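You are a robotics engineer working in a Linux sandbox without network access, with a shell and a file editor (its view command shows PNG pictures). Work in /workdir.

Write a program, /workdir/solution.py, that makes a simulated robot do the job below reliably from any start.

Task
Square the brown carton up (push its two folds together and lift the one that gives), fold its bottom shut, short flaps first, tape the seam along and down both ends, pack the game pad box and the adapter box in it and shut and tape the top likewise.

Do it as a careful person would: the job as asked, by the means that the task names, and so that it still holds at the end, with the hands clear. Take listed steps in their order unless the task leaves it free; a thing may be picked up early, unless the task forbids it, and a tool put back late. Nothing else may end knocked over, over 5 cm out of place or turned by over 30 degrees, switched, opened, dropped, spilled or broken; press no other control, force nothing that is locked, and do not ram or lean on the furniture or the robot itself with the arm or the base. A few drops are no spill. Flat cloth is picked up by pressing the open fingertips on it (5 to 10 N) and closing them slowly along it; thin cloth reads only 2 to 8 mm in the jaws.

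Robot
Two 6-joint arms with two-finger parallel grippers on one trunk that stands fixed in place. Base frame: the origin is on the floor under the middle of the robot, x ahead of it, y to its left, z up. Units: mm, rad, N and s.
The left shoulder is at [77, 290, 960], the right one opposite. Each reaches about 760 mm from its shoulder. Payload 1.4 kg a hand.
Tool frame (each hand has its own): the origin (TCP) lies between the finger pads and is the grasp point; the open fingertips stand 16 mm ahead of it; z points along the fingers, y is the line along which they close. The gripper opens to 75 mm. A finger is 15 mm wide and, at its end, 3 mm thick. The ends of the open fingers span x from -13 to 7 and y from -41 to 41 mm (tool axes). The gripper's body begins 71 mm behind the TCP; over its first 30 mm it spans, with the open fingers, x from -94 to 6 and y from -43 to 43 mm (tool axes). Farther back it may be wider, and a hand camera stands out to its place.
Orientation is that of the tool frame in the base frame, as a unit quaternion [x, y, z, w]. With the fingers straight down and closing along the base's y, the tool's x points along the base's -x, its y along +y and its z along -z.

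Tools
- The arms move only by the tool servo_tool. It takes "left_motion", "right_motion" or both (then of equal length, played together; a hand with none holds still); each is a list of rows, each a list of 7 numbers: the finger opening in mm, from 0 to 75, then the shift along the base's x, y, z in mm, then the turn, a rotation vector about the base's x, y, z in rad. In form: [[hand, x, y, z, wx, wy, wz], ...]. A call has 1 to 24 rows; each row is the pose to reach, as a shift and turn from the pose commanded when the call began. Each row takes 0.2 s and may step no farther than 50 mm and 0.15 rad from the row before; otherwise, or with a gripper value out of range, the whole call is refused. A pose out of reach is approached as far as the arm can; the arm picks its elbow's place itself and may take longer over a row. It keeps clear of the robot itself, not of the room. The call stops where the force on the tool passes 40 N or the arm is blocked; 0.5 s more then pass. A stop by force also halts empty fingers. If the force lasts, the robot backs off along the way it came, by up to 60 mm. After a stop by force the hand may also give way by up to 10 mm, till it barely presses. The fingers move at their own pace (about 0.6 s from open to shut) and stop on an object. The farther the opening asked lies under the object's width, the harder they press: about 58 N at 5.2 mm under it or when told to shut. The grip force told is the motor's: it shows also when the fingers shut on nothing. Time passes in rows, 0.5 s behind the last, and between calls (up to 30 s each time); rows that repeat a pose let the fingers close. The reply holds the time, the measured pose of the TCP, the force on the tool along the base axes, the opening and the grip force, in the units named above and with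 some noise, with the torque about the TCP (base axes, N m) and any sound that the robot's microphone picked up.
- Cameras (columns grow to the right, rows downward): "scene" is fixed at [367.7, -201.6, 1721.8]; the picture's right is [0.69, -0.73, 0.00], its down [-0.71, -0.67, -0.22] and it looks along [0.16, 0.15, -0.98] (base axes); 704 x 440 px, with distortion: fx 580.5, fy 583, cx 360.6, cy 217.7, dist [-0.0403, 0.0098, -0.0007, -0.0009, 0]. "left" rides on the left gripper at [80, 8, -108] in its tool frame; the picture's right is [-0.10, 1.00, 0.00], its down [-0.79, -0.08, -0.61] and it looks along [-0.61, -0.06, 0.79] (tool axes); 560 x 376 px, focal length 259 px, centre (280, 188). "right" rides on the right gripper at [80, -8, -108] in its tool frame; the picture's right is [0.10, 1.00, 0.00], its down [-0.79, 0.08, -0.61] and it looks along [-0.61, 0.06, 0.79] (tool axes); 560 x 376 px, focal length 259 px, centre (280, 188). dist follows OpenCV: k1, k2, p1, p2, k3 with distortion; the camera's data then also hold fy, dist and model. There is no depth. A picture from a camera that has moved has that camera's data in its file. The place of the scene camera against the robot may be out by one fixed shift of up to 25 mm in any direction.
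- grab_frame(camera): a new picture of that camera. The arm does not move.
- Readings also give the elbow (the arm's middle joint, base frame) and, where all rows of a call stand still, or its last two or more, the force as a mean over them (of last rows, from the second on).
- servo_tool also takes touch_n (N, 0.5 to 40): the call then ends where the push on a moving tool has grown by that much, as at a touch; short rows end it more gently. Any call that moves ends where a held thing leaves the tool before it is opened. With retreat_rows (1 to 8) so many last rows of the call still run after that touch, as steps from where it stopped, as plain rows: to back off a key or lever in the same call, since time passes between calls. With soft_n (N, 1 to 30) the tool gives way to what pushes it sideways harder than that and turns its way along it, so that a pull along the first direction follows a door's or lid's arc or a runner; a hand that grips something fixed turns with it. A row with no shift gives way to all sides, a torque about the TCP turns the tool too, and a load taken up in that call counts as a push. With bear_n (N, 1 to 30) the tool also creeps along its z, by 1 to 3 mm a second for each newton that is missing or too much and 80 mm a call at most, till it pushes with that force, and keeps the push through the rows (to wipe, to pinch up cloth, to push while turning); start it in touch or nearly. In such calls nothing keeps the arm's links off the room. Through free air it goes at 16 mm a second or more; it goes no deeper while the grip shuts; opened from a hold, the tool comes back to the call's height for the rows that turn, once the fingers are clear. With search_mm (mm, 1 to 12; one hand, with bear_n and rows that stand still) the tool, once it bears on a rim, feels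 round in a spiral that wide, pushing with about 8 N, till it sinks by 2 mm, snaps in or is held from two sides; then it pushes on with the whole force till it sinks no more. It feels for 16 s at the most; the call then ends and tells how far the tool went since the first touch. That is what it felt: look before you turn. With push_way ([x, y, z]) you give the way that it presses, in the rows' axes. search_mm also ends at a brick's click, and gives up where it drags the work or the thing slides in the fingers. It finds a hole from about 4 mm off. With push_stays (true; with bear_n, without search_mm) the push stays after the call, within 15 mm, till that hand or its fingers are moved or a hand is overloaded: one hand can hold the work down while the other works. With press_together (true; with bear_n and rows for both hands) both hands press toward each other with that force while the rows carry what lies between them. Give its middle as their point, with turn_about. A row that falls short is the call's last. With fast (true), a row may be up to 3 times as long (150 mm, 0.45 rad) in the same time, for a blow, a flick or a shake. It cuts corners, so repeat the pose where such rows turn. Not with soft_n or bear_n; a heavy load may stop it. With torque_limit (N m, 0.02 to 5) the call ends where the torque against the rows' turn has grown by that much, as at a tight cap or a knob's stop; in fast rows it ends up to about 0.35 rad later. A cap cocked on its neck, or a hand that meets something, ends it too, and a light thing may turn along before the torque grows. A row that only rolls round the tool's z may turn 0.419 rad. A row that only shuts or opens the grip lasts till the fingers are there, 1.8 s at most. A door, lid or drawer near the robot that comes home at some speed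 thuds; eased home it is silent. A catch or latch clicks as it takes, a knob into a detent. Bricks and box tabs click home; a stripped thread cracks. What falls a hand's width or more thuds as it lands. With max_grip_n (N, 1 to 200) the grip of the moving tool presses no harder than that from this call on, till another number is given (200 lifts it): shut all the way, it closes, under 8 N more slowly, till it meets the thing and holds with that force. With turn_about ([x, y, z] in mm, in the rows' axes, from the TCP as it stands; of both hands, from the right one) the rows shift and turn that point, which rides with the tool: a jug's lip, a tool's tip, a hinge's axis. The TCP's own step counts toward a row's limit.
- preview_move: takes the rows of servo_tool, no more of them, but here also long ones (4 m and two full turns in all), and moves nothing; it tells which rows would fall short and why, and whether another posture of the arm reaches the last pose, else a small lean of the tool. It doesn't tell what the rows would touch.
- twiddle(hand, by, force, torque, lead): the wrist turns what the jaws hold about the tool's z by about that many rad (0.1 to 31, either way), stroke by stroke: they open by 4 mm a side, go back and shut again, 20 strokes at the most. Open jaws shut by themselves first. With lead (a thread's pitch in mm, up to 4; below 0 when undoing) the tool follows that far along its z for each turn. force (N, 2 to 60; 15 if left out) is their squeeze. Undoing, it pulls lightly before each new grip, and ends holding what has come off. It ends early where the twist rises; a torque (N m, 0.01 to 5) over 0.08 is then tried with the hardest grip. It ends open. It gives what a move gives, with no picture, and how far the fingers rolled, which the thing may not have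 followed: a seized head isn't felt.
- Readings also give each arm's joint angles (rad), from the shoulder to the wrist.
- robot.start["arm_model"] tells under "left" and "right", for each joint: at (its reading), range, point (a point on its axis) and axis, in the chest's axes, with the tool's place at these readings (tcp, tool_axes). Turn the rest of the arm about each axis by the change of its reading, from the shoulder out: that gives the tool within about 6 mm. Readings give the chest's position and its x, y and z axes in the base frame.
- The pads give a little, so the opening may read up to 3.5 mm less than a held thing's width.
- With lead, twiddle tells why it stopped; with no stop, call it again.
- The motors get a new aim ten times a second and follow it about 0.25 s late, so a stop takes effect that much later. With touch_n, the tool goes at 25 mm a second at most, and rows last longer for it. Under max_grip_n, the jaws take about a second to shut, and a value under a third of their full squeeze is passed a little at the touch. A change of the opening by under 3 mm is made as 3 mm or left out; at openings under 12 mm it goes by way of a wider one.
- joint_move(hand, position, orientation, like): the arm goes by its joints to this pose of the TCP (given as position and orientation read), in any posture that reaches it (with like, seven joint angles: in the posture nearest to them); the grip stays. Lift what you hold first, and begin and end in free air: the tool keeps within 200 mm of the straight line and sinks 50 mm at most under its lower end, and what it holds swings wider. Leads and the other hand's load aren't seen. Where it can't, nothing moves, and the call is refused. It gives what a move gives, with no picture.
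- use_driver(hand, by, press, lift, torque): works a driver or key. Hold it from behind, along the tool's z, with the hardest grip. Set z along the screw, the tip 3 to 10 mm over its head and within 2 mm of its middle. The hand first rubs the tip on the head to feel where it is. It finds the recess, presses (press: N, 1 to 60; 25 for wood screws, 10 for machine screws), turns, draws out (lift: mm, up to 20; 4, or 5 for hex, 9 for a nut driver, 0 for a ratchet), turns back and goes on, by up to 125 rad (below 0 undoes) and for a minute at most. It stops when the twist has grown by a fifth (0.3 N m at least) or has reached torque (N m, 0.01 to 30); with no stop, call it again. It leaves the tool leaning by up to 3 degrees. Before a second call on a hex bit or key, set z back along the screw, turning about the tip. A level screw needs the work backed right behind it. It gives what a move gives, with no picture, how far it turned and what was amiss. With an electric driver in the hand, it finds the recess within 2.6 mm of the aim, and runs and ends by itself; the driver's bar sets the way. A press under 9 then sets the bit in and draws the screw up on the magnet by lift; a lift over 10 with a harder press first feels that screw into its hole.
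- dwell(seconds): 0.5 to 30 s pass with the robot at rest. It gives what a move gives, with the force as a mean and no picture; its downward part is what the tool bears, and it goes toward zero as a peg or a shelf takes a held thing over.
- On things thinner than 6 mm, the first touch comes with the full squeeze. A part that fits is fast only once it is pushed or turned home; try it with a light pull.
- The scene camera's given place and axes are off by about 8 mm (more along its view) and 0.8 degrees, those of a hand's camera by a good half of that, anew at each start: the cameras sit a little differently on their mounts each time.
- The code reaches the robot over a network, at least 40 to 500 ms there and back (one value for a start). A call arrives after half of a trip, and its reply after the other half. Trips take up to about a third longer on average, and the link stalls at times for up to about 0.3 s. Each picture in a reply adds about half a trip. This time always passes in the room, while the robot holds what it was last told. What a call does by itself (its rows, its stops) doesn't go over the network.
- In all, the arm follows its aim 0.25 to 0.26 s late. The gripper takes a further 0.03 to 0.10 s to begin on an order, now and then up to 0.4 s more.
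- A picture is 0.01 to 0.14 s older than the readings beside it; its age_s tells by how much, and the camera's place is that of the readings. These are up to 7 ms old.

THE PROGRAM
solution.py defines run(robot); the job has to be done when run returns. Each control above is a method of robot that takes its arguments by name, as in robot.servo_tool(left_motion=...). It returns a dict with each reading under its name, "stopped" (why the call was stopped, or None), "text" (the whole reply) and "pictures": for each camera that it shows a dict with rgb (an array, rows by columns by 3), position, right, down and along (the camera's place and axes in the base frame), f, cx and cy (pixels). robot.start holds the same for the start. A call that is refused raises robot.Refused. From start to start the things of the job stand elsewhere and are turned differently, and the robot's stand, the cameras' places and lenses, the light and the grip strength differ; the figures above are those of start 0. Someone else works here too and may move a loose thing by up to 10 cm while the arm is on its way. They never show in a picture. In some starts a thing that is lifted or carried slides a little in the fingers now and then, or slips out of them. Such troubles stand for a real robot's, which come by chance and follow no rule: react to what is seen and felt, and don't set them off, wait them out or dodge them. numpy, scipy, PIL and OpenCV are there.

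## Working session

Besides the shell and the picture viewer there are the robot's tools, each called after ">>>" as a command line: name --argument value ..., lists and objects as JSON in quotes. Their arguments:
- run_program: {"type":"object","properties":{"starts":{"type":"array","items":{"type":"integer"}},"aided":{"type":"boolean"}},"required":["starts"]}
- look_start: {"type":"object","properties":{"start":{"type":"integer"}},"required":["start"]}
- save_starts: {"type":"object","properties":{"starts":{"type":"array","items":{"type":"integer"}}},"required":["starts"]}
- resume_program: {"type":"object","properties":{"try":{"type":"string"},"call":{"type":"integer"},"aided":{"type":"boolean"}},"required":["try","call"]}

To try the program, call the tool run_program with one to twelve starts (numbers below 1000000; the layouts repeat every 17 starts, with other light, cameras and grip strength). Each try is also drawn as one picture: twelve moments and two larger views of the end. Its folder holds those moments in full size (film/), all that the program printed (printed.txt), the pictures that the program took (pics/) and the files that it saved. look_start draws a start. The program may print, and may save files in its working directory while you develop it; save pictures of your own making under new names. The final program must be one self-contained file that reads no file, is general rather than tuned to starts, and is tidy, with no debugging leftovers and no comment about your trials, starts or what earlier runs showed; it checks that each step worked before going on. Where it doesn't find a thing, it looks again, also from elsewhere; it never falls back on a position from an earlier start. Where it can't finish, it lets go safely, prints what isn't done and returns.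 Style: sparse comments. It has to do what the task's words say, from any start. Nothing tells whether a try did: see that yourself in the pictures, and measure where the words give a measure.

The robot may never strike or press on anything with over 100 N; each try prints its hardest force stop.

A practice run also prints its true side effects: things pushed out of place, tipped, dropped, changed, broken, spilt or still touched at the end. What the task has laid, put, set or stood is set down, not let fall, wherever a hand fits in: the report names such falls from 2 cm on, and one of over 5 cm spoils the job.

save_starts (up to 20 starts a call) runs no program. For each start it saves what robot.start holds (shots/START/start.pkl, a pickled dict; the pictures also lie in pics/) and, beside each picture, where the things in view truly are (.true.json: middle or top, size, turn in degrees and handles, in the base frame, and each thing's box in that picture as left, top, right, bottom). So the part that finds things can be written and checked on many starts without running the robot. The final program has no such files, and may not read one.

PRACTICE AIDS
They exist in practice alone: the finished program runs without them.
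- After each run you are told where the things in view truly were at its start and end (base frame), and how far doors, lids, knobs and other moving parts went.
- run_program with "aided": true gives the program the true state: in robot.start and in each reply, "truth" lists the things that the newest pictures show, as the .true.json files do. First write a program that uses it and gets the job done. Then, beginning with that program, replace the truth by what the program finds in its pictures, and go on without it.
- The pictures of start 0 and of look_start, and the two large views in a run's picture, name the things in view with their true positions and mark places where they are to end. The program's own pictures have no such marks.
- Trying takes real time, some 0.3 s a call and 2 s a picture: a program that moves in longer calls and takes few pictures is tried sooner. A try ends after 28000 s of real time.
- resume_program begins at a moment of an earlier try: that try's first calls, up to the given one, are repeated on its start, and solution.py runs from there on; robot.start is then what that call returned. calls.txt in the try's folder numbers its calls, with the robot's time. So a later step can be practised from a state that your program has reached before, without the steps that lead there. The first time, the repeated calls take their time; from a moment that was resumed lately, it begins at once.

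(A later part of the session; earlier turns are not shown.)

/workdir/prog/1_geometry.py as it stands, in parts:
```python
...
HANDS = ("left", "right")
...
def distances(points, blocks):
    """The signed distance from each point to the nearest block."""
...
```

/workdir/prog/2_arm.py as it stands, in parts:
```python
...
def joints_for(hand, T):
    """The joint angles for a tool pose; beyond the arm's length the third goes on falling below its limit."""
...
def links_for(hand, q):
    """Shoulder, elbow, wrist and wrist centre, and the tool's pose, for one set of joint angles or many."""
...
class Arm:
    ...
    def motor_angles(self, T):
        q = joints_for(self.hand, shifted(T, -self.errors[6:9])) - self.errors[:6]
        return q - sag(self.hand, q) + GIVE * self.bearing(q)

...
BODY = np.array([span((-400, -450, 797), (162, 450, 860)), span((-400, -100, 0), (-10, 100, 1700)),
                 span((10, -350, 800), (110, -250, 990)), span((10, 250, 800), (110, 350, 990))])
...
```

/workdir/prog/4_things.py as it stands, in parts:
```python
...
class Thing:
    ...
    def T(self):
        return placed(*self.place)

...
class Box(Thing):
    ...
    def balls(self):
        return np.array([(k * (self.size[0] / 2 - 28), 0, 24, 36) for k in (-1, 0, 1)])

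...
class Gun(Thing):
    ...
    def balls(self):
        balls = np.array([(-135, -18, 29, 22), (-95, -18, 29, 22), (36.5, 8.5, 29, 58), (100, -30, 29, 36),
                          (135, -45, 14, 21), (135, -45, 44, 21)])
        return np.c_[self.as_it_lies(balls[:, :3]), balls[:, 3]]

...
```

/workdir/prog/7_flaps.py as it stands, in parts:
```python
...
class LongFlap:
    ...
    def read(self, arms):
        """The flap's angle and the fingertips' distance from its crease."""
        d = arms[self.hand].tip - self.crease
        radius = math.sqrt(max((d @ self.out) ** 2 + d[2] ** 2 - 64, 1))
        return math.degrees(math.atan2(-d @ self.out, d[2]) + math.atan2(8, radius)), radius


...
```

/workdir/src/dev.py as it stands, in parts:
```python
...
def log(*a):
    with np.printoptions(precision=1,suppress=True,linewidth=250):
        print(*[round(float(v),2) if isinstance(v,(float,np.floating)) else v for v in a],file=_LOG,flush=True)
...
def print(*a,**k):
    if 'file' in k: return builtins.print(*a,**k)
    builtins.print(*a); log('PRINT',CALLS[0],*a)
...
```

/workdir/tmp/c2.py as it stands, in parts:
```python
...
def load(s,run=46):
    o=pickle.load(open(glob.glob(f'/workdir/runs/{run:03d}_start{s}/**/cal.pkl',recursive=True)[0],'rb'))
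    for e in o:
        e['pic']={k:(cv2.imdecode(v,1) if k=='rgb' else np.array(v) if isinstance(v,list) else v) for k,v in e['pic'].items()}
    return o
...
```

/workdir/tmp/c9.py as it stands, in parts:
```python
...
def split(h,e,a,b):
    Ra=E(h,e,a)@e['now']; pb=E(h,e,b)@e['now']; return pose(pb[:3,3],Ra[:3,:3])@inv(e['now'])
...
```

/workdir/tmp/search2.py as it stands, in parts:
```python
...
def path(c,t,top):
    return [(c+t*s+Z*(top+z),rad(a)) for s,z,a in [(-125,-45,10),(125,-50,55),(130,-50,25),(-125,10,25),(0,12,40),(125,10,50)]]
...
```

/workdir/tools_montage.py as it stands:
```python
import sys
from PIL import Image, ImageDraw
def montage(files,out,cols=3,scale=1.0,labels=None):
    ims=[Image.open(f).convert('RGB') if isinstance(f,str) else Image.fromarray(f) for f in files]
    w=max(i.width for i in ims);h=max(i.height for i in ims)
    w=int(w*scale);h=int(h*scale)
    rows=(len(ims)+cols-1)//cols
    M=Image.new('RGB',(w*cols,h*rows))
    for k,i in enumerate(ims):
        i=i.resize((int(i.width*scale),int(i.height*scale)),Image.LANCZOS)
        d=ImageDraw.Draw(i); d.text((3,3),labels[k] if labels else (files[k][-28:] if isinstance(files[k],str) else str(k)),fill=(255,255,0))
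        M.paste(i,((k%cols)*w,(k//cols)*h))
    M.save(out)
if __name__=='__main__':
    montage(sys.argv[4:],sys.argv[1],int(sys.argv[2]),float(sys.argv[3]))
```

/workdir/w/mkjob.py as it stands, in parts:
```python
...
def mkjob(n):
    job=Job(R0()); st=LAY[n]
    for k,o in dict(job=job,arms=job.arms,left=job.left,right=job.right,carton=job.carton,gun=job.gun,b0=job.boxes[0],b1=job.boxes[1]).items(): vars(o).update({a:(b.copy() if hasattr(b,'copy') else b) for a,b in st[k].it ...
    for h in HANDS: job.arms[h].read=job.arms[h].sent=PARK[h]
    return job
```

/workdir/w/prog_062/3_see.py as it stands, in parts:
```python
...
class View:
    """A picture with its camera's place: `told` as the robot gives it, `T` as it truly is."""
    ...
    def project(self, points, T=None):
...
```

```bash
cd /workdir; cat w/mkjob.py; ./p <<'E'
np.set_printoptions(precision=2,suppress=True,linewidth=200)
R=pickle.load(open('runs/063_start109/rec.pkl','rb'))
for r in R:
    if 231<=r['call']<=242: print(r['call'],*[(h[0],r[h]['now'][:3,3].round(),joints_for(h,r[h]['aim']),round(r[h]['w'])) for h in HANDS])
E
```

```text
LAY=pickle.load(open('/workdir/w/layouts.pkl','rb'))
class R0:
    start={h+k:v for h in HANDS for k,v in (('_position',PARK[h][:3,3]),('_orientation',Rotation.from_matrix(PARK[h][:3,:3]).as_quat()),('_grip_width',75))}
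def mkjob(n):
    job=Job(R0()); st=LAY[n]
    for k,o in dict(job=job,arms=job.arms,left=job.left,right=job.right,carton=job.carton,gun=job.gun,b0=job.boxes[0],b1=job.boxes[1]).items(): vars(o).update({a:(b.copy() if hasattr(b,'copy') else b) for a,b in st[k].items()})
    for h in HANDS: job.arms[h].read=job.arms[h].sent=PARK[h]
    return job
231 ('l', array([473., -88., 943.]), array([ 0.6 ,  1.03,  0.9 ,  1.04,  0.99, -0.79]), 0) ('r', array([ 255.,   32., 1036.]), array([ 1.28, -0.31,  2.46, -0.25,  2.12, -0.69]), 22)
232 ('l', array([473., -88., 943.]), array([ 0.6 ,  1.03,  0.9 ,  1.04,  0.99, -0.79]), 0) ('r', array([ 268.,   22., 1048.]), array([ 1.17, -0.36,  2.43, -0.17,  2.  , -0.62]), 22)
233 ('l', array([471., -85., 928.]), array([ 0.6 ,  0.9 ,  0.86,  0.88,  0.86, -0.78]), 0) ('r', array([ 253.,   33., 1069.]), array([ 1.26, -0.34,  2.37, -0.06,  1.94, -0.42]), 22)
237 ('l', array([471., -85., 928.]), array([ 0.6 ,  0.9 ,  0.85,  0.89,  0.87, -0.78]), 0) ('r', array([ 253.,   33., 1069.]), array([ 1.26, -0.34,  2.37, -0.06,  1.94, -0.42]), 22)
238 ('l', array([448., -23., 923.]), array([ 0.54,  0.76,  0.84,  1.  ,  0.82, -0.85]), 0) ('r', array([ 253.,   33., 1069.]), array([ 1.26, -0.34,  2.37, -0.06,  1.94, -0.42]), 22)
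239 ('l', array([448., -23., 923.]), array([ 0.54,  0.76,  0.84,  1.  ,  0.82, -0.85]), 0) ('r', array([ 259.,   42., 1148.]), array([ 1.26, -0.41,  2.27, -0.11,  1.97, -0.47]), 22)
239 ('l', array([448., -23., 923.]), array([ 0.54,  0.76,  0.84,  1.  ,  0.82, -0.85]), 0) ('r', array([ 259.,   42., 1148.]), array([ 1.26, -0.41,  2.27, -0.11,  1.97, -0.47]), 22)
240 ('l', array([181., 339., 901.]), array([ 0.05, -0.31,  1.97,  1.39,  1.58,  0.05]), 75) ('r', array([ 259.,   42., 1148.]), array([ 1.26, -0.41,  2.27, -0.11,  1.97, -0.47]), 22)
241 ('l', array([180., 338., 901.]), array([ 0.05, -0.31,  1.97,  1.39,  1.58,  0.05]), 75) ('r', array([ 221., -418., 1055.]), array([-0.59, -0.31,  1.97,  1.4 ,  1.55, -0.24]), 22)
```

```bash
cd /workdir; grep -h "out of reach," runs/0[4-6]*/log.txt | cut -c1-260 | awk 'NR%3==1' | head -24; grep -l "out of reach," runs/0[4-6]*/log.txt | wc -l; grep -n "out of reach" runs/063_start109/calls.txt | head
```

```text
   TEXT ["right hand out of reach, approached as far as the arm can: row 4 (row 4: the arm would meet the robot's body; short by 6.0 mm and 0.017 rad)"]
   TEXT ["right hand out of reach, approached as far as the arm can: row 1 (row 1: the arm would meet the robot's body; short by 5.0 mm and 0.017 rad)"]
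   TEXT 61 77.0 ["left hand out of reach, : row 10 (row 10: the arm would meet the robot's body; short by 6.0 mm and 0.017 rad)"]
   TEXT 254 510.0 ['right hand out of reach, : row 1 (row 1: the arm would meet the other arm; short by 8.0 mm and 0.0 rad)']
   TEXT 316 679.4 ["right hand out of reach, : row 14 (row 14: the arm would meet the robot's body; short by 10.0 mm and 0.052 rad)"]
   TEXT 237 458.6 ['right hand out of reach, : row 1 (row 1: the arm would meet the other arm; short by 10.0 mm and 0.035 rad)']
7
```

```bash
cd /workdir; grep -H "out of reach," runs/0[4-6]*/log.txt | cut -c1-130; sed -n '230,240p' runs/063_start109/calls.txt | cut -c1-200; ./p <<'E'
np.set_printoptions(precision=2,suppress=True,linewidth=200)
import re
for d in sorted(glob.glob('runs/06[0-3]_*')):
    L=[l for l in open(d+'/log.txt') if 'out of reach,' in l]
    if not L: continue
    R=pickle.load(open(d+'/rec.pkl','rb'))
    for l in L:
        c=int(l.split()[1]); print(d,c,l.split("'")[1][:10] if "'" in l else '')
        for r in R:
            if c-1<=r['call']<=c+9: print('  ',r['call'],*[(h[0],(r[h]['now']-r[h]['aim'])[:3,3].round()) for h in HANDS])
E
```

```text
runs/041_start15/log.txt:   TEXT ["right hand out of reach, approached as far as the arm can: row 4 (row 4: the arm would meet the
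runs/041_start15/log.txt:   TEXT ["right hand out of reach, approached as far as the arm can: row 1 (row 1: the arm would meet the
runs/041_start15/log.txt:   TEXT ["right hand out of reach, approached as far as the arm can: row 2 (row 2: the arm would meet the
runs/041_start15/log.txt:   TEXT ["right hand out of reach, approached as far as the arm can: row 1 (row 1: the arm would meet the
runs/041_start15/log.txt:   TEXT ['right hand out of reach, approached as far as the arm can: row 3 (row 3: joint 4 at its end (1 
runs/054_start35/log.txt:   TEXT 67 118.2 ["left hand out of reach, : row 13 (row 13: the arm would meet the robot's body; short b
runs/054_start36/log.txt:   TEXT 61 77.0 ["left hand out of reach, : row 10 (row 10: the arm would meet the robot's body; short by
runs/056_start15/log.txt:   TEXT 101 168.0 ['right hand out of reach, : row 5 (row 5: the arm would meet the other arm; short by 6
runs/063_start100/log.txt:   TEXT 249 507.6 ['right hand out of reach, : row 23 (row 23: the arm would meet the other arm; short b
runs/063_start100/log.txt:   TEXT 254 510.0 ['right hand out of reach, : row 1 (row 1: the arm would meet the other arm; short by 
runs/063_start104/log.txt:   TEXT 290 631.2 ["right hand out of reach, : row 14 (row 14: the arm would meet the robot's body; shor
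runs/063_start104/log.txt:   TEXT 303 653.0 ["right hand out of reach, : row 13 (row 13: the arm would meet the robot's body; shor
runs/063_start104/log.txt:   TEXT 316 679.4 ["right hand out of reach, : row 14 (row 14: the arm would meet the robot's body; shor
runs/063_start104/log.txt:   TEXT 329 702.8 ["right hand out of reach, : row 13 (row 13: the arm would meet the robot's body; shor
runs/063_start109/log.txt:   TEXT 233 457.3 ['right hand out of reach, : row 10 (row 10: the arm would meet the other arm; short b
runs/063_start109/log.txt:   TEXT 237 458.6 ['right hand out of reach, : row 1 (row 1: the arm would meet the other arm; short by 
runs/063_start109/log.txt:   TEXT 267 518.2 ["left hand out of reach, : row 6 (row 6: the arm would meet the robot's body; short b
230 452.0 s servo_tool
231 453.5 s servo_tool
232 454.7 s servo_tool
233 457.3 s servo_tool
234 457.4 s grab_frame
235 457.6 s grab_frame
236 457.7 s grab_frame
237 458.6 s servo_tool
238 461.2 s servo_tool
239 463.6 s servo_tool
240 469.6 s servo_tool
runs/063_start100 249 right hand
   248 ('l', array([ 3., -1., -2.])) ('r', array([ 2., -0.,  2.]))
   249 ('l', array([0., 0., 0.])) ('r', array([0., 0., 0.]))
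   253 ('l', array([ 0., -0., -0.])) ('r', array([-0.,  0., -0.]))
   254 ('l', array([0., 0., 0.])) ('r', array([0., 0., 0.]))
   255 ('l', array([-1.,  0., -0.])) ('r', array([-1.,  0., -1.]))
   256 ('l', array([-1.,  0., -0.])) ('r', array([-1., -4.,  2.]))
   258 ('l', array([-1.,  0., -0.])) ('r', array([-0., -3.,  3.]))
runs/063_start100 254 right hand
   253 ('l', array([ 0., -0., -0.])) ('r', array([-0.,  0., -0.]))
   254 ('l', array([0., 0., 0.])) ('r', array([0., 0., 0.]))
   255 ('l', array([-1.,  0., -0.])) ('r', array([-1.,  0., -1.]))
   256 ('l', array([-1.,  0., -0.])) ('r', array([-1., -4.,  2.]))
   258 ('l', array([-1.,  0., -0.])) ('r', array([-0., -3.,  3.]))
   261 ('l', array([-1.,  0., -0.])) ('r', array([-3.,  2., -1.]))
   262 ('l', array([-0.,  0., -0.])) ('r', array([-3.,  4.,  2.]))
runs/063_start104 290 s body; sh
   289 ('l', array([ 1.,  1., -2.])) ('r', array([ 2.,  0., -2.]))
   290 ('l', array([0., 0., 0.])) ('r', array([0., 0., 0.]))
   294 ('l', array([ 0., -0., -0.])) ('r', array([ 0., -0., -0.]))
   295 ('l', array([-0., -0., -0.])) ('r', array([-4.,  1., -2.]))
   296 ('l', array([ 0.,  0., -1.])) ('r', array([-3.,  0., -1.]))
   297 ('l', array([ 0.,  0., -1.])) ('r', array([-2., -1., -1.]))
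   299 ('l', array([ 0.,  0., -1.])) ('r', array([-3., -4., -1.]))
runs/063_start104 303 s body; sh
   302 ('l', array([ 0.,  0., -1.])) ('r', array([ 3.,  2., -2.]))
   303 ('l', array([0., 0., 0.])) ('r', array([0., 0., 0.]))
   307 ('l', array([ 0., -0.,  0.])) ('r', array([ 0.,  0., -0.]))
   308 ('l', array([ 0., -0.,  0.])) ('r', array([-0.,  0.,  0.]))
   309 ('l', array([-1., -1.,  0.])) ('r', array([-1., -0.,  1.]))
   310 ('l', array([-1., -1.,  0.])) ('r', array([-0.,  3.,  1.]))
   312 ('l', array([-1., -1.,  0.])) ('r', array([-3.,  2.,  0.]))
runs/063_start104 316 s body; sh
   315 ('l', array([-1., -1.,  1.])) ('r', array([-1.,  2., -1.]))
   316 ('l', array([0., 0., 0.])) ('r', array([0., 0., 0.]))
   320 ('l', array([ 0., -0.,  0.])) ('r', array([ 0., -0., -0.]))
   321 ('l', array([ 0., -0.,  0.])) ('r', array([-2.,  1., -4.]))
   322 ('l', array([ 0., -0.,  2.])) ('r', array([-2.,  0., -3.]))
   323 ('l', array([0., 1., 1.])) ('r', array([ 0.,  2., -3.]))
   325 ('l', array([0., 1., 1.])) ('r', array([ 1., -2., -3.]))
runs/063_start104 329 s body; sh
   328 ('l', array([0., 0., 1.])) ('r', array([-1., -0., -4.]))
   329 ('l', array([0., 0., 0.])) ('r', array([0., 0., 0.]))
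   333 ('l', array([ 0., -0., -0.])) ('r', array([ 0., -0., -0.]))
   334 ('l', array([ 0., -0., -0.])) ('r', array([-6.,  2., -4.]))
   335 ('l', array([ 0., -0.,  1.])) ('r', array([-7.,  2., -4.]))
   336 ('l', array([ 0., -0.,  1.])) ('r', array([-4.,  1., -2.]))
runs/063_start109 233 right hand
   232 ('l', array([ 33., -47., 107.])) ('r', array([-18.,  23.,   7.]))
   233 ('l', array([0., 0., 0.])) ('r', array([ 7.,  7., 36.]))
   237 ('l', array([0., 0., 0.])) ('r', array([ 7.,  7., 36.]))
   238 ('l', array([-25.,  28., -79.])) ('r', array([ 7.,  7., 36.]))
   239 ('l', array([-25.,  28., -79.])) ('r', array([ 6.,  9., 35.]))
   239 ('l', array([-25.,  28., -79.])) ('r', array([ 6.,  9., 35.]))
   240 ('l', array([ -45.,   49., -105.])) ('r', array([ 6.,  9., 36.]))
   241 ('l', array([ -45.,   48., -105.])) ('r', array([ 25., -20.,  49.]))
runs/063_start109 237 right hand
   237 ('l', array([0., 0., 0.])) ('r', array([ 7.,  7., 36.]))
   238 ('l', array([-25.,  28., -79.])) ('r', array([ 7.,  7., 36.]))
   239 ('l', array([-25.,  28., -79.])) ('r', array([ 6.,  9., 35.]))
   239 ('l', array([-25.,  28., -79.])) ('r', array([ 6.,  9., 35.]))
   240 ('l', array([ -45.,   49., -105.])) ('r', array([ 6.,  9., 36.]))
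   241 ('l', array([ -45.,   48., -105.])) ('r', array([ 25., -20.,  49.]))
   243 ('l', array([ -45.,   48., -105.])) ('r', array([ 9.,  1., 48.]))
runs/063_start109 267 s body; sh
   267 ('l', array([0., 0., 0.])) ('r', array([-4., -3.,  5.]))
   268 ('l', array([0., 0., 0.])) ('r', array([-4., -3.,  5.]))
   269 ('l', array([ 2.,  0., -1.])) ('r', array([-6., -1., -0.]))
   270 ('l', array([ 2.,  0., -1.])) ('r', array([-6., -1.,  7.]))
   271 ('l', array([ 2.,  0., -1.])) ('r', array([ 3.,  3., 24.]))
   272 ('l', array([ 2.,  0., -1.])) ('r', array([ 1.,  3., 16.]))
   273 ('l', array([ 2.,  0., -1.])) ('r', array([-6., -1.,  7.]))
   274 ('l', array([ 2.,  0., -1.])) ('r', array([-8.,  0.,  1.]))
   275 ('l', array([ 5.,  1., -4.])) ('r', array([-7.,  1.,  1.]))
   276 ('l', array([ 5.,  1., -4.])) ('r', array([-6.,  1.,  1.]))
```

```bash
cd /workdir; ./p <<'E'
np.set_printoptions(precision=2,suppress=True,linewidth=200)
job=None
exec(open('w/mkjob.py').read()); job=mkjob(1)
for d,cs in (('063_start104',(290,303,316,329)),('063_start109',(267,)),('063_start100',(249,))):
    R=pickle.load(open('runs/'+d+'/rec.pkl','rb'))
    for r in R:
        if r['call'] in cs:
            h='left' if r['call']==267 else 'right'; T=r[h]['now']; q=job.arms[h].motor_angles(T)
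            m,rad_=job.arms[h].balls(q,r[h]['w'])
            db=distances(m,BODY)-rad_; own=np.linalg.norm(m[21:,None]-m[:5],axis=-1).min(-1)-rad_[21:]-32
            print(d,r['call'],h,T[:3,3].round(),'z',T[:3,2],'x',T[:3,0],'q',q,'\n   body',db[12:].min().round(),db[12:].argmin()+12,m[db[12:].argmin()+12].round(),'own',own.min().round(),'upper',db[:12].round(), 'P',links_for(h,q)[0].round().tolist())
E
grep -B6 "TEXT 290" runs/063_start104/log.txt | cut -c1-200;  grep -A3 "TEXT 290" runs/063_start104/log.txt | cut -c1-400
```

```text
063_start104 290 right [ 204. -185.  837.] z [-0.46  0.4  -0.79] x [-0.43 -0.88 -0.2 ] q [ 0.34  0.29  2.23  1.    1.01 -0.99] 
   body 10.0 22 [ 178. -173.  850.] own 133.0 upper [  4.  35.  67. 100. 132. 165. 178. 165. 155. 150. 150. 156.] P [[79.0, -293.0, 960.0], [151.0, -268.0, 1213.0], [330.0, -203.0, 1047.0], [304.0, -213.0, 979.0]]
063_start104 303 right [ 204. -190.  840.] z [-0.44  0.41 -0.8 ] x [-0.46 -0.86 -0.19] q [ 0.32  0.26  2.25  1.    1.01 -0.97] 
   body 10.0 22 [ 178. -177.  852.] own 128.0 upper [  5.  36.  68. 101. 133. 166. 179. 165. 155. 149. 149. 153.] P [[79.0, -294.0, 960.0], [144.0, -273.0, 1215.0], [326.0, -213.0, 1052.0], [301.0, -221.0, 983.0]]
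063_start104 316 right [ 204. -187.  843.] z [-0.45  0.4  -0.8 ] x [-0.44 -0.88 -0.19] q [ 0.34  0.26  2.24  1.02  1.02 -0.97] 
   body 10.0 22 [ 178. -175.  855.] own 128.0 upper [  4.  36.  68. 101. 133. 166. 179. 166. 156. 151. 151. 156.] P [[79.0, -293.0, 960.0], [144.0, -271.0, 1215.0], [328.0, -206.0, 1054.0], [302.0, -215.0, 986.0]]
063_start104 329 right [ 205. -185.  835.] z [-0.45  0.41 -0.79] x [-0.45 -0.87 -0.2 ] q [ 0.34  0.29  2.24  0.98  1.   -0.97] 
   body 11.0 22 [ 179. -172.  848.] own 133.0 upper [  4.  36.  67. 100. 132. 165. 178. 165. 155. 149. 149. 154.] P [[79.0, -293.0, 960.0], [150.0, -269.0, 1213.0], [329.0, -206.0, 1046.0], [303.0, -215.0, 978.0]]
063_start109 267 left [179. 351. 874.] z [-0.27 -0.17 -0.95] x [-0.92 -0.23  0.3 ] q [-0.45  0.07  2.29  1.09  1.5  -0.2 ] 
   body 9.0 22 [177. 393. 859.] own 28.0 upper [  7.  40.  73. 106. 139. 172. 185. 169. 157. 148. 144. 145.] P [[78.0, 309.0, 960.0], [94.0, 316.0, 1223.0], [288.0, 410.0, 1092.0], [268.0, 400.0, 1022.0]]
063_start100 249 right [331. 157. 855.] z [ 0.2   0.21 -0.96] x [-0.6  -0.75 -0.29] q [1.04 1.08 0.66 1.12 1.63 0.1 ] 
   body 115.0 44 [267.  59. 947.] own 183.0 upper [-13.  16.  48.  81. 113. 146. 162. 178. 193. 204. 211. 220.] P [[70.0, -283.0, 960.0], [187.0, -82.0, 1085.0], [314.0, 135.0, 1103.0], [325.0, 154.0, 1032.0]]
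   locate tape gun ['right', 'right', 'scene'] [297.3  17.1  53.1] shown 0.0 bare 0.73 unsure [11.5 11.2  5.9] 0
   locate tape gun ['right', 'right', 'scene'] [184.9 -52.2  21.8] shown 0.23 bare 0.0 unsure [1.1 1.6 2.7] 107
   locate tape gun ['right', 'right', 'scene'] [299.3  19.6  53.8] shown 0.19 bare 0.47 unsure [12. 12.  6.] 0
   locate tape gun ['right', 'right', 'scene'] [197.6 -63.7  74.3] shown 0.47 bare 0.0 unsure [0.4 0.7 0.3] 133
   easiest (435, -505, 55) 0.0
   easiest (-90, 75, 1, 36) 1.33
   TEXT 290 631.2 ["right hand out of reach, : row 14 (row 14: the arm would meet the robot's body; short by 4.0 mm and 0.017 rad)"]
   TEXT 290 631.2 ["right hand out of reach, : row 14 (row 14: the arm would meet the robot's body; short by 4.0 mm and 0.017 rad)"]
PRINT 290 Trying to seal: the move was stopped (out of reach).
FAILED call 290 play:raise Failed(f"the move was stopped ({st < travel:self.play({h: evenly(links_for(h, way)[1 < travel:self.arms.travel(self.blocks(), grip, ** < approach:self.travel(grip, **poses) < haul:self.approach(thing, above, {hand: width < fetch:self.haul(thing, min((thing.place + far  < above:job.fetch(gun) < approach:before, poses = thing.place, goals() < move_gun:job.approach(gun, abo
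  #88 bB=90.4 fB=90.3 lB=92.1 lW=87.6 rB=92.6 rW=87.6 [401, -188, 871] y-31.0 t90
```

```bash
cd /workdir; grep -H "easiest" runs/06[0-3]*/log.txt | awk '{v=$NF; if (v>0.25) print}' | sed 's/runs\///; s/\/log.txt//; s/array(.*//; s/np.float64//g' | cut -c1-110 | sort | uniq -c | head -50; ./D 63 103 | cut -c1-250; grep -n -B3 -A3 "blocked" runs/063_start103/log.txt | cut -c1-220 | head -20
```

```text
      2 062_start60:   easiest (1, 90, 1) 3.71
      1 062_start60:   easiest (1, 90, 1) 3.75
      1 062_start67:   easiest (1, 90, 1) 5.65
      1 062_start67:   easiest (1, 90, 1) 5.76
      1 062_start67:   easiest (1, 90, 1) 5.82
      1 063_start100:   easiest (1, 9) 0.97
      2 063_start101:   easiest (-90, 135, -1, -36) 6.48
      2 063_start101:   easiest (-90, 135, -1, -36) 6.49
      1 063_start102:   easiest (-90, 135, -1, -36) 13.24
      3 063_start102:   easiest (-90, 135, -1, -36) 13.25
      1 063_start104:   easiest (-90, 75, 1, 36) 1.33
      1 063_start104:   easiest (-90, 75, 1, 36) 1.36
      2 063_start104:   easiest (-90, 75, 1, 36) 1.39
      1 063_start109:   easiest (-110, 105, 1, -18) 0.97
      1 063_start109:   easiest (-90, 60, -1, -27) 0.96
## 103 edge 292.0 == end call 874 t 1818
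   seal DROP 240 [seal,tape_seam,set_aside,travel,travel] [ 448 -548  850 ] -> ([495, -509, 769], 53, 0)
   pad DROP 382 [pack,put_in,approach,travel,travel] [425  29 998] -> ([600, -10, 768], 35, 90)
       415 the game pad box is not to be found. | find < put_in < pack < pack_game_pad
       haul game pad box [586.8 1.7 -8. ] [459. 108.9 -10. ] [ 1.3 -0.1 0.2] 43.7
   adapter DROP 496 [attempt,pack_adapter,pack,put_in,go] [376  -82  941] -> ([376, -72, 774], -133, 90)
   seal2 SLIP 612   -> ([549, -447, 767], 139, 176)
       haul tape gun [ 537.3 -444.4 139. ] [ 465.8 -379.3 140.6] [-1.1 -0.3 -3.5] 22.0
       flip [2.4 2.2 5.5] 21.9
       flipped [ 2.1 -7. 4.6] 21.9
       745 the move was stopped (stopped in row 19 (left hand): the arm | play < go < h < 1 < along_seam < tape_seam
       836 tape is missing on the seam. | seal
586-@-68,16 [ -3.2 -77.2  18.7] [-0.2  0.9 -8.5] 5 
587-   TEXT 740 1525.2 ['heard: rip, rip, rip, rip']
588-@95,16 [-7.6 84.3 18.3] [ 0.1  0.2 -8.8] 9 
589:   TEXT 743 1534.5 ['stopped in row 19 (left hand): the arm was blocked (hand on something outside); the commanded pose is now the measured one']
590-@60,70 [ 3.1 64.9 71.8] [-0.3 -0.4 -0.3] 9 
591:PRINT 745 Trying to seal2: the move was stopped (stopped in row 19 (left hand): the arm was blocked (hand on something outside); the commanded pose is now the measured one).
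592-FAILED call 745 play:raise Failed(f"the move was stopped ({st < go:self.play({h: t + t[-1:] * rest for h, t < along_seam:self.arms.go(left=pinning(C, 16), step=8 < tape_seam:taping.along_seam() < seal:tape_seam(job)
593-  #217 bT=90.3 fT=90.3 lB=89.7 lT=90 lW=87.6 rT=91.8 rW=87.6 [479, -19, 792] y-31.0 t90
594-   TEXT 751 1548.4 ['heard: snap']
```

```bash
cd /workdir; ./p <<'E'
np.set_printoptions(precision=1,suppress=True,linewidth=200)
for d in sorted(glob.glob('runs/06[123]_*')):
    R=pickle.load(open(d+'/rec.pkl','rb')); out=[]
    for a,b in zip(R,R[1:]):
        l=b['left']; lag=np.linalg.norm((l['now']-l['aim'])[:3,3]); lag0=np.linalg.norm((a['left']['now']-a['left']['aim'])[:3,3])
        if l['w']<5 and lag>90 and b['right']['w']>12 and lag0<30: out.append((b['call'],int(lag),(l['now']-l['aim'])[:3,3].round().tolist(),round(float(l['F'][2]),1)))
    print(d[5:],out)
R=pickle.load(open('runs/063_start103/rec.pkl','rb'))
for r in R:
    if 740<=r['call']<=744: print(r['call'],r['left']['now'][:3,3],r['left']['aim'][:3,3],joints_for('left',r['left']['now']))
E
grep -n "locate carton" runs/063_start103/log.txt | awk -F: '$1>540 && $1<680' | cut -c1-150 | tail -22
```

```text
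061_start35 [(246, 119, [37.0, -47.0, 104.0], -15.7), (457, 120, [47.0, -54.0, 97.0], -15.0)]
061_start52 [(248, 122, [35.0, -48.0, 107.0], -15.6)]
061_start53 [(235, 120, [33.0, -48.0, 106.0], -14.9), (448, 122, [48.0, -56.0, 98.0], -14.5)]
061_start56 [(248, 121, [35.0, -46.0, 107.0], -15.3), (473, 119, [45.0, -52.0, 99.0], -15.2)]
061_start59 [(234, 121, [37.0, -51.0, 104.0], -15.9)]
061_start61 [(222, 121, [39.0, -49.0, 104.0], -15.1), (421, 121, [48.0, -54.0, 97.0], -15.0)]
061_start63 [(232, 121, [36.0, -49.0, 105.0], -15.7), (439, 121, [47.0, -55.0, 98.0], -15.4)]
061_start64 [(230, 123, [34.0, -47.0, 109.0], -15.5), (427, 122, [44.0, -51.0, 102.0], -15.3)]
062_start52 [(234, 120, [35.0, -47.0, 105.0], -15.7)]
062_start57 [(224, 121, [36.0, -48.0, 106.0], -15.8), (438, 121, [46.0, -55.0, 98.0], -15.2)]
062_start59 [(216, 121, [38.0, -52.0, 103.0], -15.3), (425, 119, [46.0, -56.0, 95.0], -15.1)]
062_start60 [(242, 120, [36.0, -49.0, 104.0], -15.2)]
062_start62 [(218, 118, [33.0, -47.0, 103.0], -15.1), (417, 116, [44.0, -52.0, 95.0], -15.5)]
062_start65 [(200, 122, [37.0, -46.0, 107.0], -15.4), (407, 121, [47.0, -49.0, 100.0], -15.0)]
062_start66 [(206, 121, [36.0, -46.0, 107.0], -15.4), (411, 121, [46.0, -52.0, 100.0], -15.0)]
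062_start67 [(209, 120, [35.0, -47.0, 105.0], -15.7)]
063_start100 [(211, 124, [38.0, -48.0, 109.0], -15.3)]
063_start101 []
063_start102 []
063_start103 [(229, 121, [35.0, -49.0, 106.0], -15.5), (319, 122, [35.0, -48.0, 107.0], -15.3), (812, 123, [50.0, -55.0, 99.0], -14.5)]
063_start104 [(254, 121, [35.0, -48.0, 106.0], -14.8)]
063_start105 [(340, 117, [34.0, -48.0, 102.0], -14.8), (571, 116, [44.0, -50.0, 96.0], -14.9)]
063_start106 [(220, 119, [34.0, -46.0, 105.0], -15.5)]
063_start107 [(343, 118, [33.0, -45.0, 104.0], -15.2)]
063_start108 [(226, 119, [33.0, -47.0, 104.0], -15.4)]
063_start109 [(225, 118, [32.0, -43.0, 106.0], -15.5), (500, 121, [50.0, -52.0, 97.0], -14.9)]
741 [460.6  95.8 895. ] [472.9  85.2 912.5] [ 0.3  0.4  1.8  0.4  0.9 -0.8]
742 [466.2 -70.7 858.7] [477.1 -84.3 872.5] [ 0.6  0.8  1.2  0.5  0.9 -0.8]
743 [479.6 -85.4 858.3] [479.6 -85.4 858.3] [ 0.6  0.9  1.2  0.5  0.9 -0.8]
744 [470.4  91.2 900.5] [472.9  85.2 912.5] [ 0.3  0.4  1.7  0.5  0.9 -0.8]
559:   locate carton ['scene'] [432.7 -84.   59.3  92.9  89.4  85.7  90.   86. ] shown 0.94 bare 0.01 unsure [0.5 0.5 0.4] 201
561:   locate carton ['scene'] [432.3 -83.5  59.5  92.3  52.2  85.6  51.2  85.9] shown 0.94 bare 0.01 unsure [0.5 0.5 0.4] 200
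566:   locate carton ['scene'] [432.4 -83.7  59.4  92.3  90.   85.6  51.1  85.9] shown 0.52 bare 0.0 unsure [2.1 1.2 0.5] 116
573:   locate carton ['scene'] [432.8 -84.1  59.2  93.   89.6  85.3  90.   85.9] shown 0.76 bare 0.01 unsure [0.6 0.6 0.5] 157
601:   locate carton ['scene'] [432.9 -84.2  59.3  92.9  89.6  84.8  90.   85.9] shown 0.97 bare 0.0 unsure [0.6 0.5 0.4] 170
603:   locate carton ['scene'] [432.8 -84.2  59.3  92.8  89.5  84.4  90.   85.9] shown 0.97 bare 0.0 unsure [0.6 0.5 0.4] 172
611:   locate carton ['scene'] [432.3 -83.7  59.3  92.6  52.2  84.1  53.6  85.9] shown 0.94 bare 0.01 unsure [0.5 0.5 0.4] 198
615:   locate carton ['scene'] [433.6 -84.8  59.2  94.   90.   84.1  55.   85.9] shown 0.56 bare 0.0 unsure [1.4 0.9 0.5] 115
622:   locate carton ['scene'] [433.2 -84.8  59.1  93.4  89.7  84.   90.   85.9] shown 0.76 bare 0.0 unsure [0.7 0.6 0.4] 159
654:   locate carton ['scene'] [432.9 -84.6  59.2  93.   89.4  83.6  90.   85.9] shown 0.97 bare 0.0 unsure [0.6 0.5 0.4] 182
668:   locate carton ['scene'] [433.1 -84.8  59.2  92.8  89.2  83.4  90.   85.9] shown 0.98 bare 0.0 unsure [0.6 0.5 0.4] 163
670:   locate carton ['scene'] [432.8 -84.8  59.3  92.6  89.2  83.   90.   85.9] shown 0.97 bare 0.0 unsure [0.6 0.5 0.4] 170
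```

```bash
cd /workdir; ./p <<'E'
np.set_printoptions(precision=0,suppress=True,linewidth=200)
R=pickle.load(open('runs/063_start103/rec.pkl','rb'))
print([(r['call'],(r['left']['now']-r['left']['aim'])[:3,3].round().astype(int).tolist()) for r in R if 600<=r['call']<=640 or 690<r['call']<700 or 745<r['call']<760])
E
grep "TEXT 612" runs/063_start103/log.txt; grep -h "left the tool" runs/06*/log.txt | grep TEXT | cut -c1-250
```

```text
[(600, [55, -65, 75]), (603, [55, -65, 75]), (604, [55, -65, 75]), (605, [55, -65, 75]), (606, [55, -65, 75]), (608, [55, -65, 75]), (609, [55, -65, 75]), (610, [55, -65, 75]), (616, [0, 0, 0]), (617, [-10, 11, -20]), (618, [-10, 10, -19]), (619, [-9, 10, -18]), (620, [-9, 10, -18]), (622, [-9, 10, -18]), (625, [-9, 10, -18]), (626, [-9, 11, -18]), (629, [-9, 11, -18]), (630, [-9, 11, -18]), (631, [-9, 11, -18]), (632, [-10, 11, -18]), (633, [-10, 11, -18]), (634, [-10, 11, -18]), (635, [-10, 11, -18]), (637, [-10, 11, -18]), (640, [-10, 10, -18]), (691, [-10, 10, -19]), (692, [-10, 10, -19]), (693, [-10, 10, -19]), (694, [-10, 10, -19]), (695, [-10, 10, -19]), (696, [-10, 10, -19]), (697, [-10, 10, -19]), (698, [-10, 10, -19]), (749, [-3, 5, -8]), (750, [-2, 5, -14]), (751, [-2, 5, -14]), (753, [-2, 5, -14]), (754, [-2, 5, -13]), (755, [-2, 5, -13]), (756, [-2, 5, -13]), (757, [-2, 5, -13]), (758, [-2, 7, -10]), (759, [-2, 7, -10])]
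   TEXT 612 1275.3 ['heard: thud', 'stopped in row 4 (right hand): the held thing left the tool; the commanded pose is now the measured one']
   TEXT 299 711.3 ['heard: thud', 'stopped in row 7 (left hand): the held thing left the tool; the commanded pose is now the measured one']
   TEXT 253 591.8 ['heard: thud', 'stopped in row 11 (right hand): the held thing left the tool; the commanded pose is now the measured one']
   TEXT 221 498.2 ['heard: thud', 'stopped in row 3 (right hand): the held thing left the tool; the commanded pose is now the measured one']
   TEXT 612 1275.3 ['heard: thud', 'stopped in row 4 (right hand): the held thing left the tool; the commanded pose is now the measured one']
```

```bash
cd /workdir; ./p <<'E'
np.set_printoptions(precision=0,suppress=True,linewidth=200)
import re
for d in sorted(glob.glob('runs/0[3-6]*_*')):
    try: L=[l for l in open(d+'/log.txt') if 'left the tool' in l and 'TEXT' in l]
    except: continue
    if not L: continue
    R=pickle.load(open(d+'/rec.pkl','rb')) if os.path.exists(d+'/rec.pkl') else []
    for l in L:
        c=int(l.split()[1]); h='left' if 'left hand' in l else 'right'; print(d,l.strip()[:90])
        print('   ',[(r['call'],int(r['time']),r[h]['now'][:3,3].round().astype(int).tolist(),round(r[h]['w'])) for r in R if c-4<=r['call']<=c])
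E
grep -l "left the tool" runs/*/log.txt runs/*/printed.txt | wc -l
```

```text
runs/062_start52 TEXT 299 711.3 ['heard: thud', 'stopped in row 7 (left hand): the held thing left the tool
    [(296, 703, [469, 111, 779], 75), (297, 706, [468, 112, 775], 55), (298, 708, [466, 113, 837], 55), (299, 711, [567, 55, 986], 40)]
runs/062_start60 TEXT 253 591.8 ['heard: thud', 'stopped in row 11 (right hand): the held thing left the to
    [(249, 574, [240, 42, 1057], 22), (250, 579, [240, 42, 1057], 22), (252, 588, [563, -162, 1200], 22), (253, 591, [567, -357, 1093], 0)]
runs/062_start67 TEXT 221 498.2 ['heard: thud', 'stopped in row 3 (right hand): the held thing left the too
    [(217, 482, [239, 38, 1064], 22), (219, 490, [573, -149, 1206], 22), (221, 498, [426, -562, 848], 0)]
runs/063_start103 TEXT 612 1275.3 ['heard: thud', 'stopped in row 4 (right hand): the held thing left the to
    [(608, 1265, [416, -567, 765], 54), (609, 1266, [416, -567, 765], 22), (610, 1270, [415, -565, 890], 22)]
8
```

```bash
cd /workdir; grep -l "left the tool" runs/*/log.txt runs/*/printed.txt; ./p <<'E'
np.set_printoptions(precision=0,suppress=True,linewidth=200)
for d,c in (('063_start103',612),('062_start60',253),('062_start67',221),('062_start52',299)):
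    S=[pickle.load(open(f,'rb')) for f in sorted(glob.glob('runs/'+d+'/shot*.pkl'))]
    s=next(s for s in S if s['call']>c); h='left' if c==299 else 'right'
    t=next((t for t in s['truth'] if t['name']==('game pad box' if c==299 else 'red tape gun')),None)
    print(d,s['now'][h][:3,3],t and (t['centre'],t['yaw'],t.get('tilt')))
E
```

```text
runs/062_start52/log.txt
runs/062_start60/log.txt
runs/062_start67/log.txt
runs/063_start103/log.txt
runs/062_start52/printed.txt
runs/062_start60/printed.txt
runs/062_start67/printed.txt
runs/063_start103/printed.txt
063_start103 [ 556. -372. 1045.] ([549.0, -447.0, 767.0], 139.0, 176)
062_start60 [ 567. -357. 1093.] ([503.0, -566.0, 767.0], -163.0, 175)
062_start67 [ 426. -562.  848.] ([537.0, -565.0, 769.0], 81.0, 0)
062_start52 [567.  55. 986.] ([580.0, 58.0, 760.0], -105.0, 0)
```

```bash
cd /workdir; cat devlib.py | head -50; ./p <<'E'
out=[]
for d,name,c0 in (('063_start107','adapter box',0),('063_start103','game pad box',382)):
    S=[pickle.load(open(f,'rb')) for f in sorted(glob.glob('runs/'+d+'/shot*.pkl'))]
    n=0
    for s in S:
        t=next((t for t in s['truth'] or [] if t['name']==name and abs(t.get('tilt') or 0)>60),None)
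        if t and s['call']>c0 and (s['cam']=='left' or n==0) and n<4:
            im=cv2.imdecode(s['pic']['rgb'],1); v=View(s['cam'],dict(s['pic'],rgb=im[:,:,::-1])); p=v.project(np.array(t['centre'])[None],s['T'])[0].astype(int)
            im=cv2.copyMakeBorder(im,100,100,100,100,0); r=45 if s['cam']=='scene' else 90
            if 0<=p[0]<im.shape[1]-200 and 0<=p[1]<im.shape[0]-200: out.append(cv2.resize(im[p[1]+100-r:p[1]+100+r,p[0]+100-r:p[0]+100+r],(240,240))); n+=1
    print(d,n)
out+=[out[0]*0]*(8-len(out))
cv2.imwrite('tmp/a.png',np.vstack([np.hstack(out[:4]),np.hstack(out[4:8])]))
E
```

```text
import sys,glob,pickle,os,numpy as np,cv2
sys.path.insert(0,'/workdir')
src=''.join(open(f).read() for f in sorted(glob.glob('/workdir/prog/*.py')))
exec(compile(src,'prog','exec'),globals())
def log(*a):
    with np.printoptions(precision=1,suppress=True,linewidth=220):
        print(*[round(float(v),2) if isinstance(v,(float,np.floating)) else v for v in a])
from tools_montage import montage
def rundir(run,start=None):
    return sorted(glob.glob('/workdir/runs/%03d_*%s'%(run,'' if start is None else 'start%d'%start)))[0]
def shot(d,n,errors=None):
    s=pickle.load(open('%s/shot%03d.pkl'%(d,n),'rb')); p=dict(s['pic']); p['rgb']=cv2.imdecode(p['rgb'],1)[:,:,::-1].copy()
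    v=View(s['cam'],p); v.rgb=p['rgb']; v.T=s['T']; v.posture=s['posture']; v.mount=s['mount']; v.s=s; v.truth={t['name']:t for t in s['truth'] or []}
    if errors is not None:
        if v.camera=='scene': v.T=nudged(v.told,errors['scene'])
        else: v.T=nudged(Arm(v.camera).true(v.posture,errors[v.camera])@v.mount,errors[v.camera][9:])
    return v
def shots(d,errors=None): return [shot(d,int(f[-7:-4]),errors) for f in sorted(glob.glob(d+'/shot*.pkl'))]
def draw(v,blocks,colour=(255,0,255),scale=1,im=None):
    im=cv2.resize(v.rgb,None,fx=scale,fy=scale,interpolation=cv2.INTER_CUBIC) if im is None else im
    for c in (v.project(blocks)+0.5)*scale-0.5:
        for a,b in EDGES: cv2.line(im,tuple(np.round(c[a]*16).astype(int).clip(-1e6,1e6).astype(int).tolist()),tuple(np.round(c[b]*16).clip(-1e6,1e6).astype(int).tolist()),colour,1,cv2.LINE_AA,4)
    return im
PAL=np.array([(150,150,150),(40,110,90),(200,150,80),(40,60,220),(20,200,40),(255,230,0),(255,0,0),(0,0,0)],np.uint8)
063_start107 4
063_start103 4
```

View /workdir/tmp/a.png

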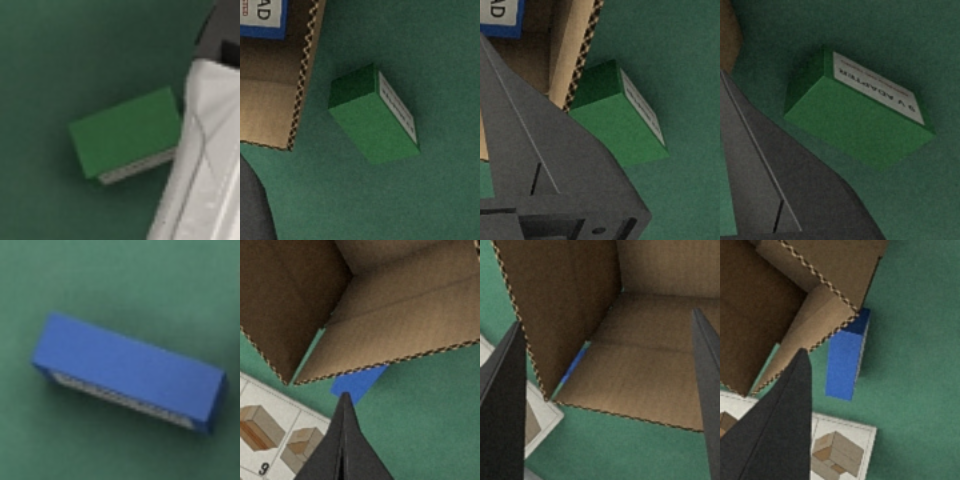

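```bash
cd /workdir; ./p <<'E'
np.set_printoptions(precision=0,suppress=True,linewidth=200)
for d in sorted(glob.glob('runs/05[3-9]_*')+glob.glob('runs/06[0-3]_*')):
    first={}; out=[]
    for f in sorted(glob.glob(d+'/shot*.pkl')):
        s=pickle.load(open(f,'rb'))
        for t in s.get('truth') or []:
            n=t['name']
            if 'centre' not in t or ('carton' in n and n!='brown carton'): continue
            c=np.array(t['centre']); key={'red tape gun':'gun','game pad box':'b0','adapter box':'b1','brown carton':'carton'}.get(n)
            st=s.get('state',{}).get(key,{})
            if n in first and np.linalg.norm(first[n]-c)>12:
                if key=='carton' and s['call']>62 or st.get('home') is not None or (key=='gun' and s['call']>100): pass
                else: out.append((n,s['call'],(c-first[n]).round().tolist()))
            first[n]=c
    if out: print(d[5:],out[:4])
E
```

```text
054_start35 [('brown carton', 58, [2.0, -40.0, 0.0]), ('red tape gun', 66, [-7.0, -28.0, 0.0])]
054_start41 [('brown carton', 58, [-15.0, 22.0, 0.0])]
056_start41 [('brown carton', 58, [-21.0, 38.0, 0.0])]
058_start35 [('game pad box', 286, [-118.0, -138.0, 203.0]), ('game pad box', 292, [55.0, -51.0, -196.0]), ('adapter box', 305, [-147.0, -249.0, 200.0]), ('adapter box', 311, [4.0, 8.0, -193.0])]
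059_start35 [('adapter box', 469, [39.0, -24.0, 0.0])]
060_start51 [('game pad box', 290, [-129.0, -166.0, 208.0]), ('game pad box', 292, [-121.0, 333.0, 25.0]), ('game pad box', 294, [122.0, -330.0, -27.0]), ('game pad box', 296, [-121.0, 329.0, 27.0])]
060_start53 [('game pad box', 309, [-12.0, -146.0, 207.0]), ('game pad box', 311, [-2.0, -19.0, 0.0]), ('game pad box', 317, [52.0, -51.0, -200.0]), ('adapter box', 329, [46.0, -303.0, 198.0])]
060_start54 [('game pad box', 310, [-66.0, -142.0, 210.0]), ('game pad box', 316, [49.0, -54.0, -203.0]), ('adapter box', 329, [-62.0, -315.0, 198.0]), ('adapter box', 335, [0.0, 7.0, -191.0])]
060_start55 [('game pad box', 277, [-120.0, -185.0, 209.0]), ('game pad box', 283, [56.0, -47.0, -202.0]), ('adapter box', 296, [-96.0, -300.0, 205.0]), ('adapter box', 302, [0.0, 3.0, -198.0])]
060_start58 [('brown carton', 58, [-25.0, 31.0, 0.0])]
061_start35 [('game pad box', 312, [-116.0, -137.0, 203.0]), ('game pad box', 318, [51.0, -50.0, -196.0]), ('adapter box', 333, [-145.0, -253.0, 192.0]), ('adapter box', 339, [-3.0, 9.0, -185.0])]
061_start52 [('game pad box', 315, [-118.0, -149.0, 203.0]), ('game pad box', 321, [54.0, -47.0, -196.0]), ('adapter box', 332, [-80.0, 38.0, 0.0])]
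061_start53 [('game pad box', 302, [-10.0, -154.0, 203.0]), ('game pad box', 304, [-2.0, -13.0, 4.0]), ('game pad box', 310, [51.0, -50.0, -200.0]), ('adapter box', 322, [50.0, -299.0, 199.0])]
061_start56 [('game pad box', 321, [22.0, -219.0, 208.0]), ('game pad box', 327, [55.0, -47.0, -201.0]), ('adapter box', 343, [20.0, -332.0, 202.0]), ('adapter box', 349, [-2.0, 8.0, -195.0])]
061_start61 [('game pad box', 289, [-102.0, -245.0, 203.0]), ('game pad box', 295, [56.0, -46.0, -196.0]), ('adapter box', 307, [-44.0, -350.0, 202.0]), ('adapter box', 313, [2.0, 6.0, -195.0])]
061_start63 [('game pad box', 298, [-52.0, -200.0, 207.0]), ('game pad box', 304, [57.0, -50.0, -200.0]), ('adapter box', 317, [-23.0, -360.0, 206.0]), ('adapter box', 323, [-3.0, 8.0, -199.0])]
061_start64 [('brown carton', 62, [9.0, -41.0, 0.0]), ('game pad box', 293, [-25.0, -224.0, 210.0]), ('game pad box', 299, [51.0, -48.0, -203.0]), ('adapter box', 312, [-86.0, -326.0, 204.0])]
062_start57 [('brown carton', 62, [-22.0, -2.0, 0.0])]
063_start101 [('leaflet', 208, [70.0, 1.0, 0.0])]
063_start106 [('leaflet', 234, [32.0, -6.0, 0.0])]
063_start109 [('brown carton', 58, [-22.0, 37.0, 0.0])]
```

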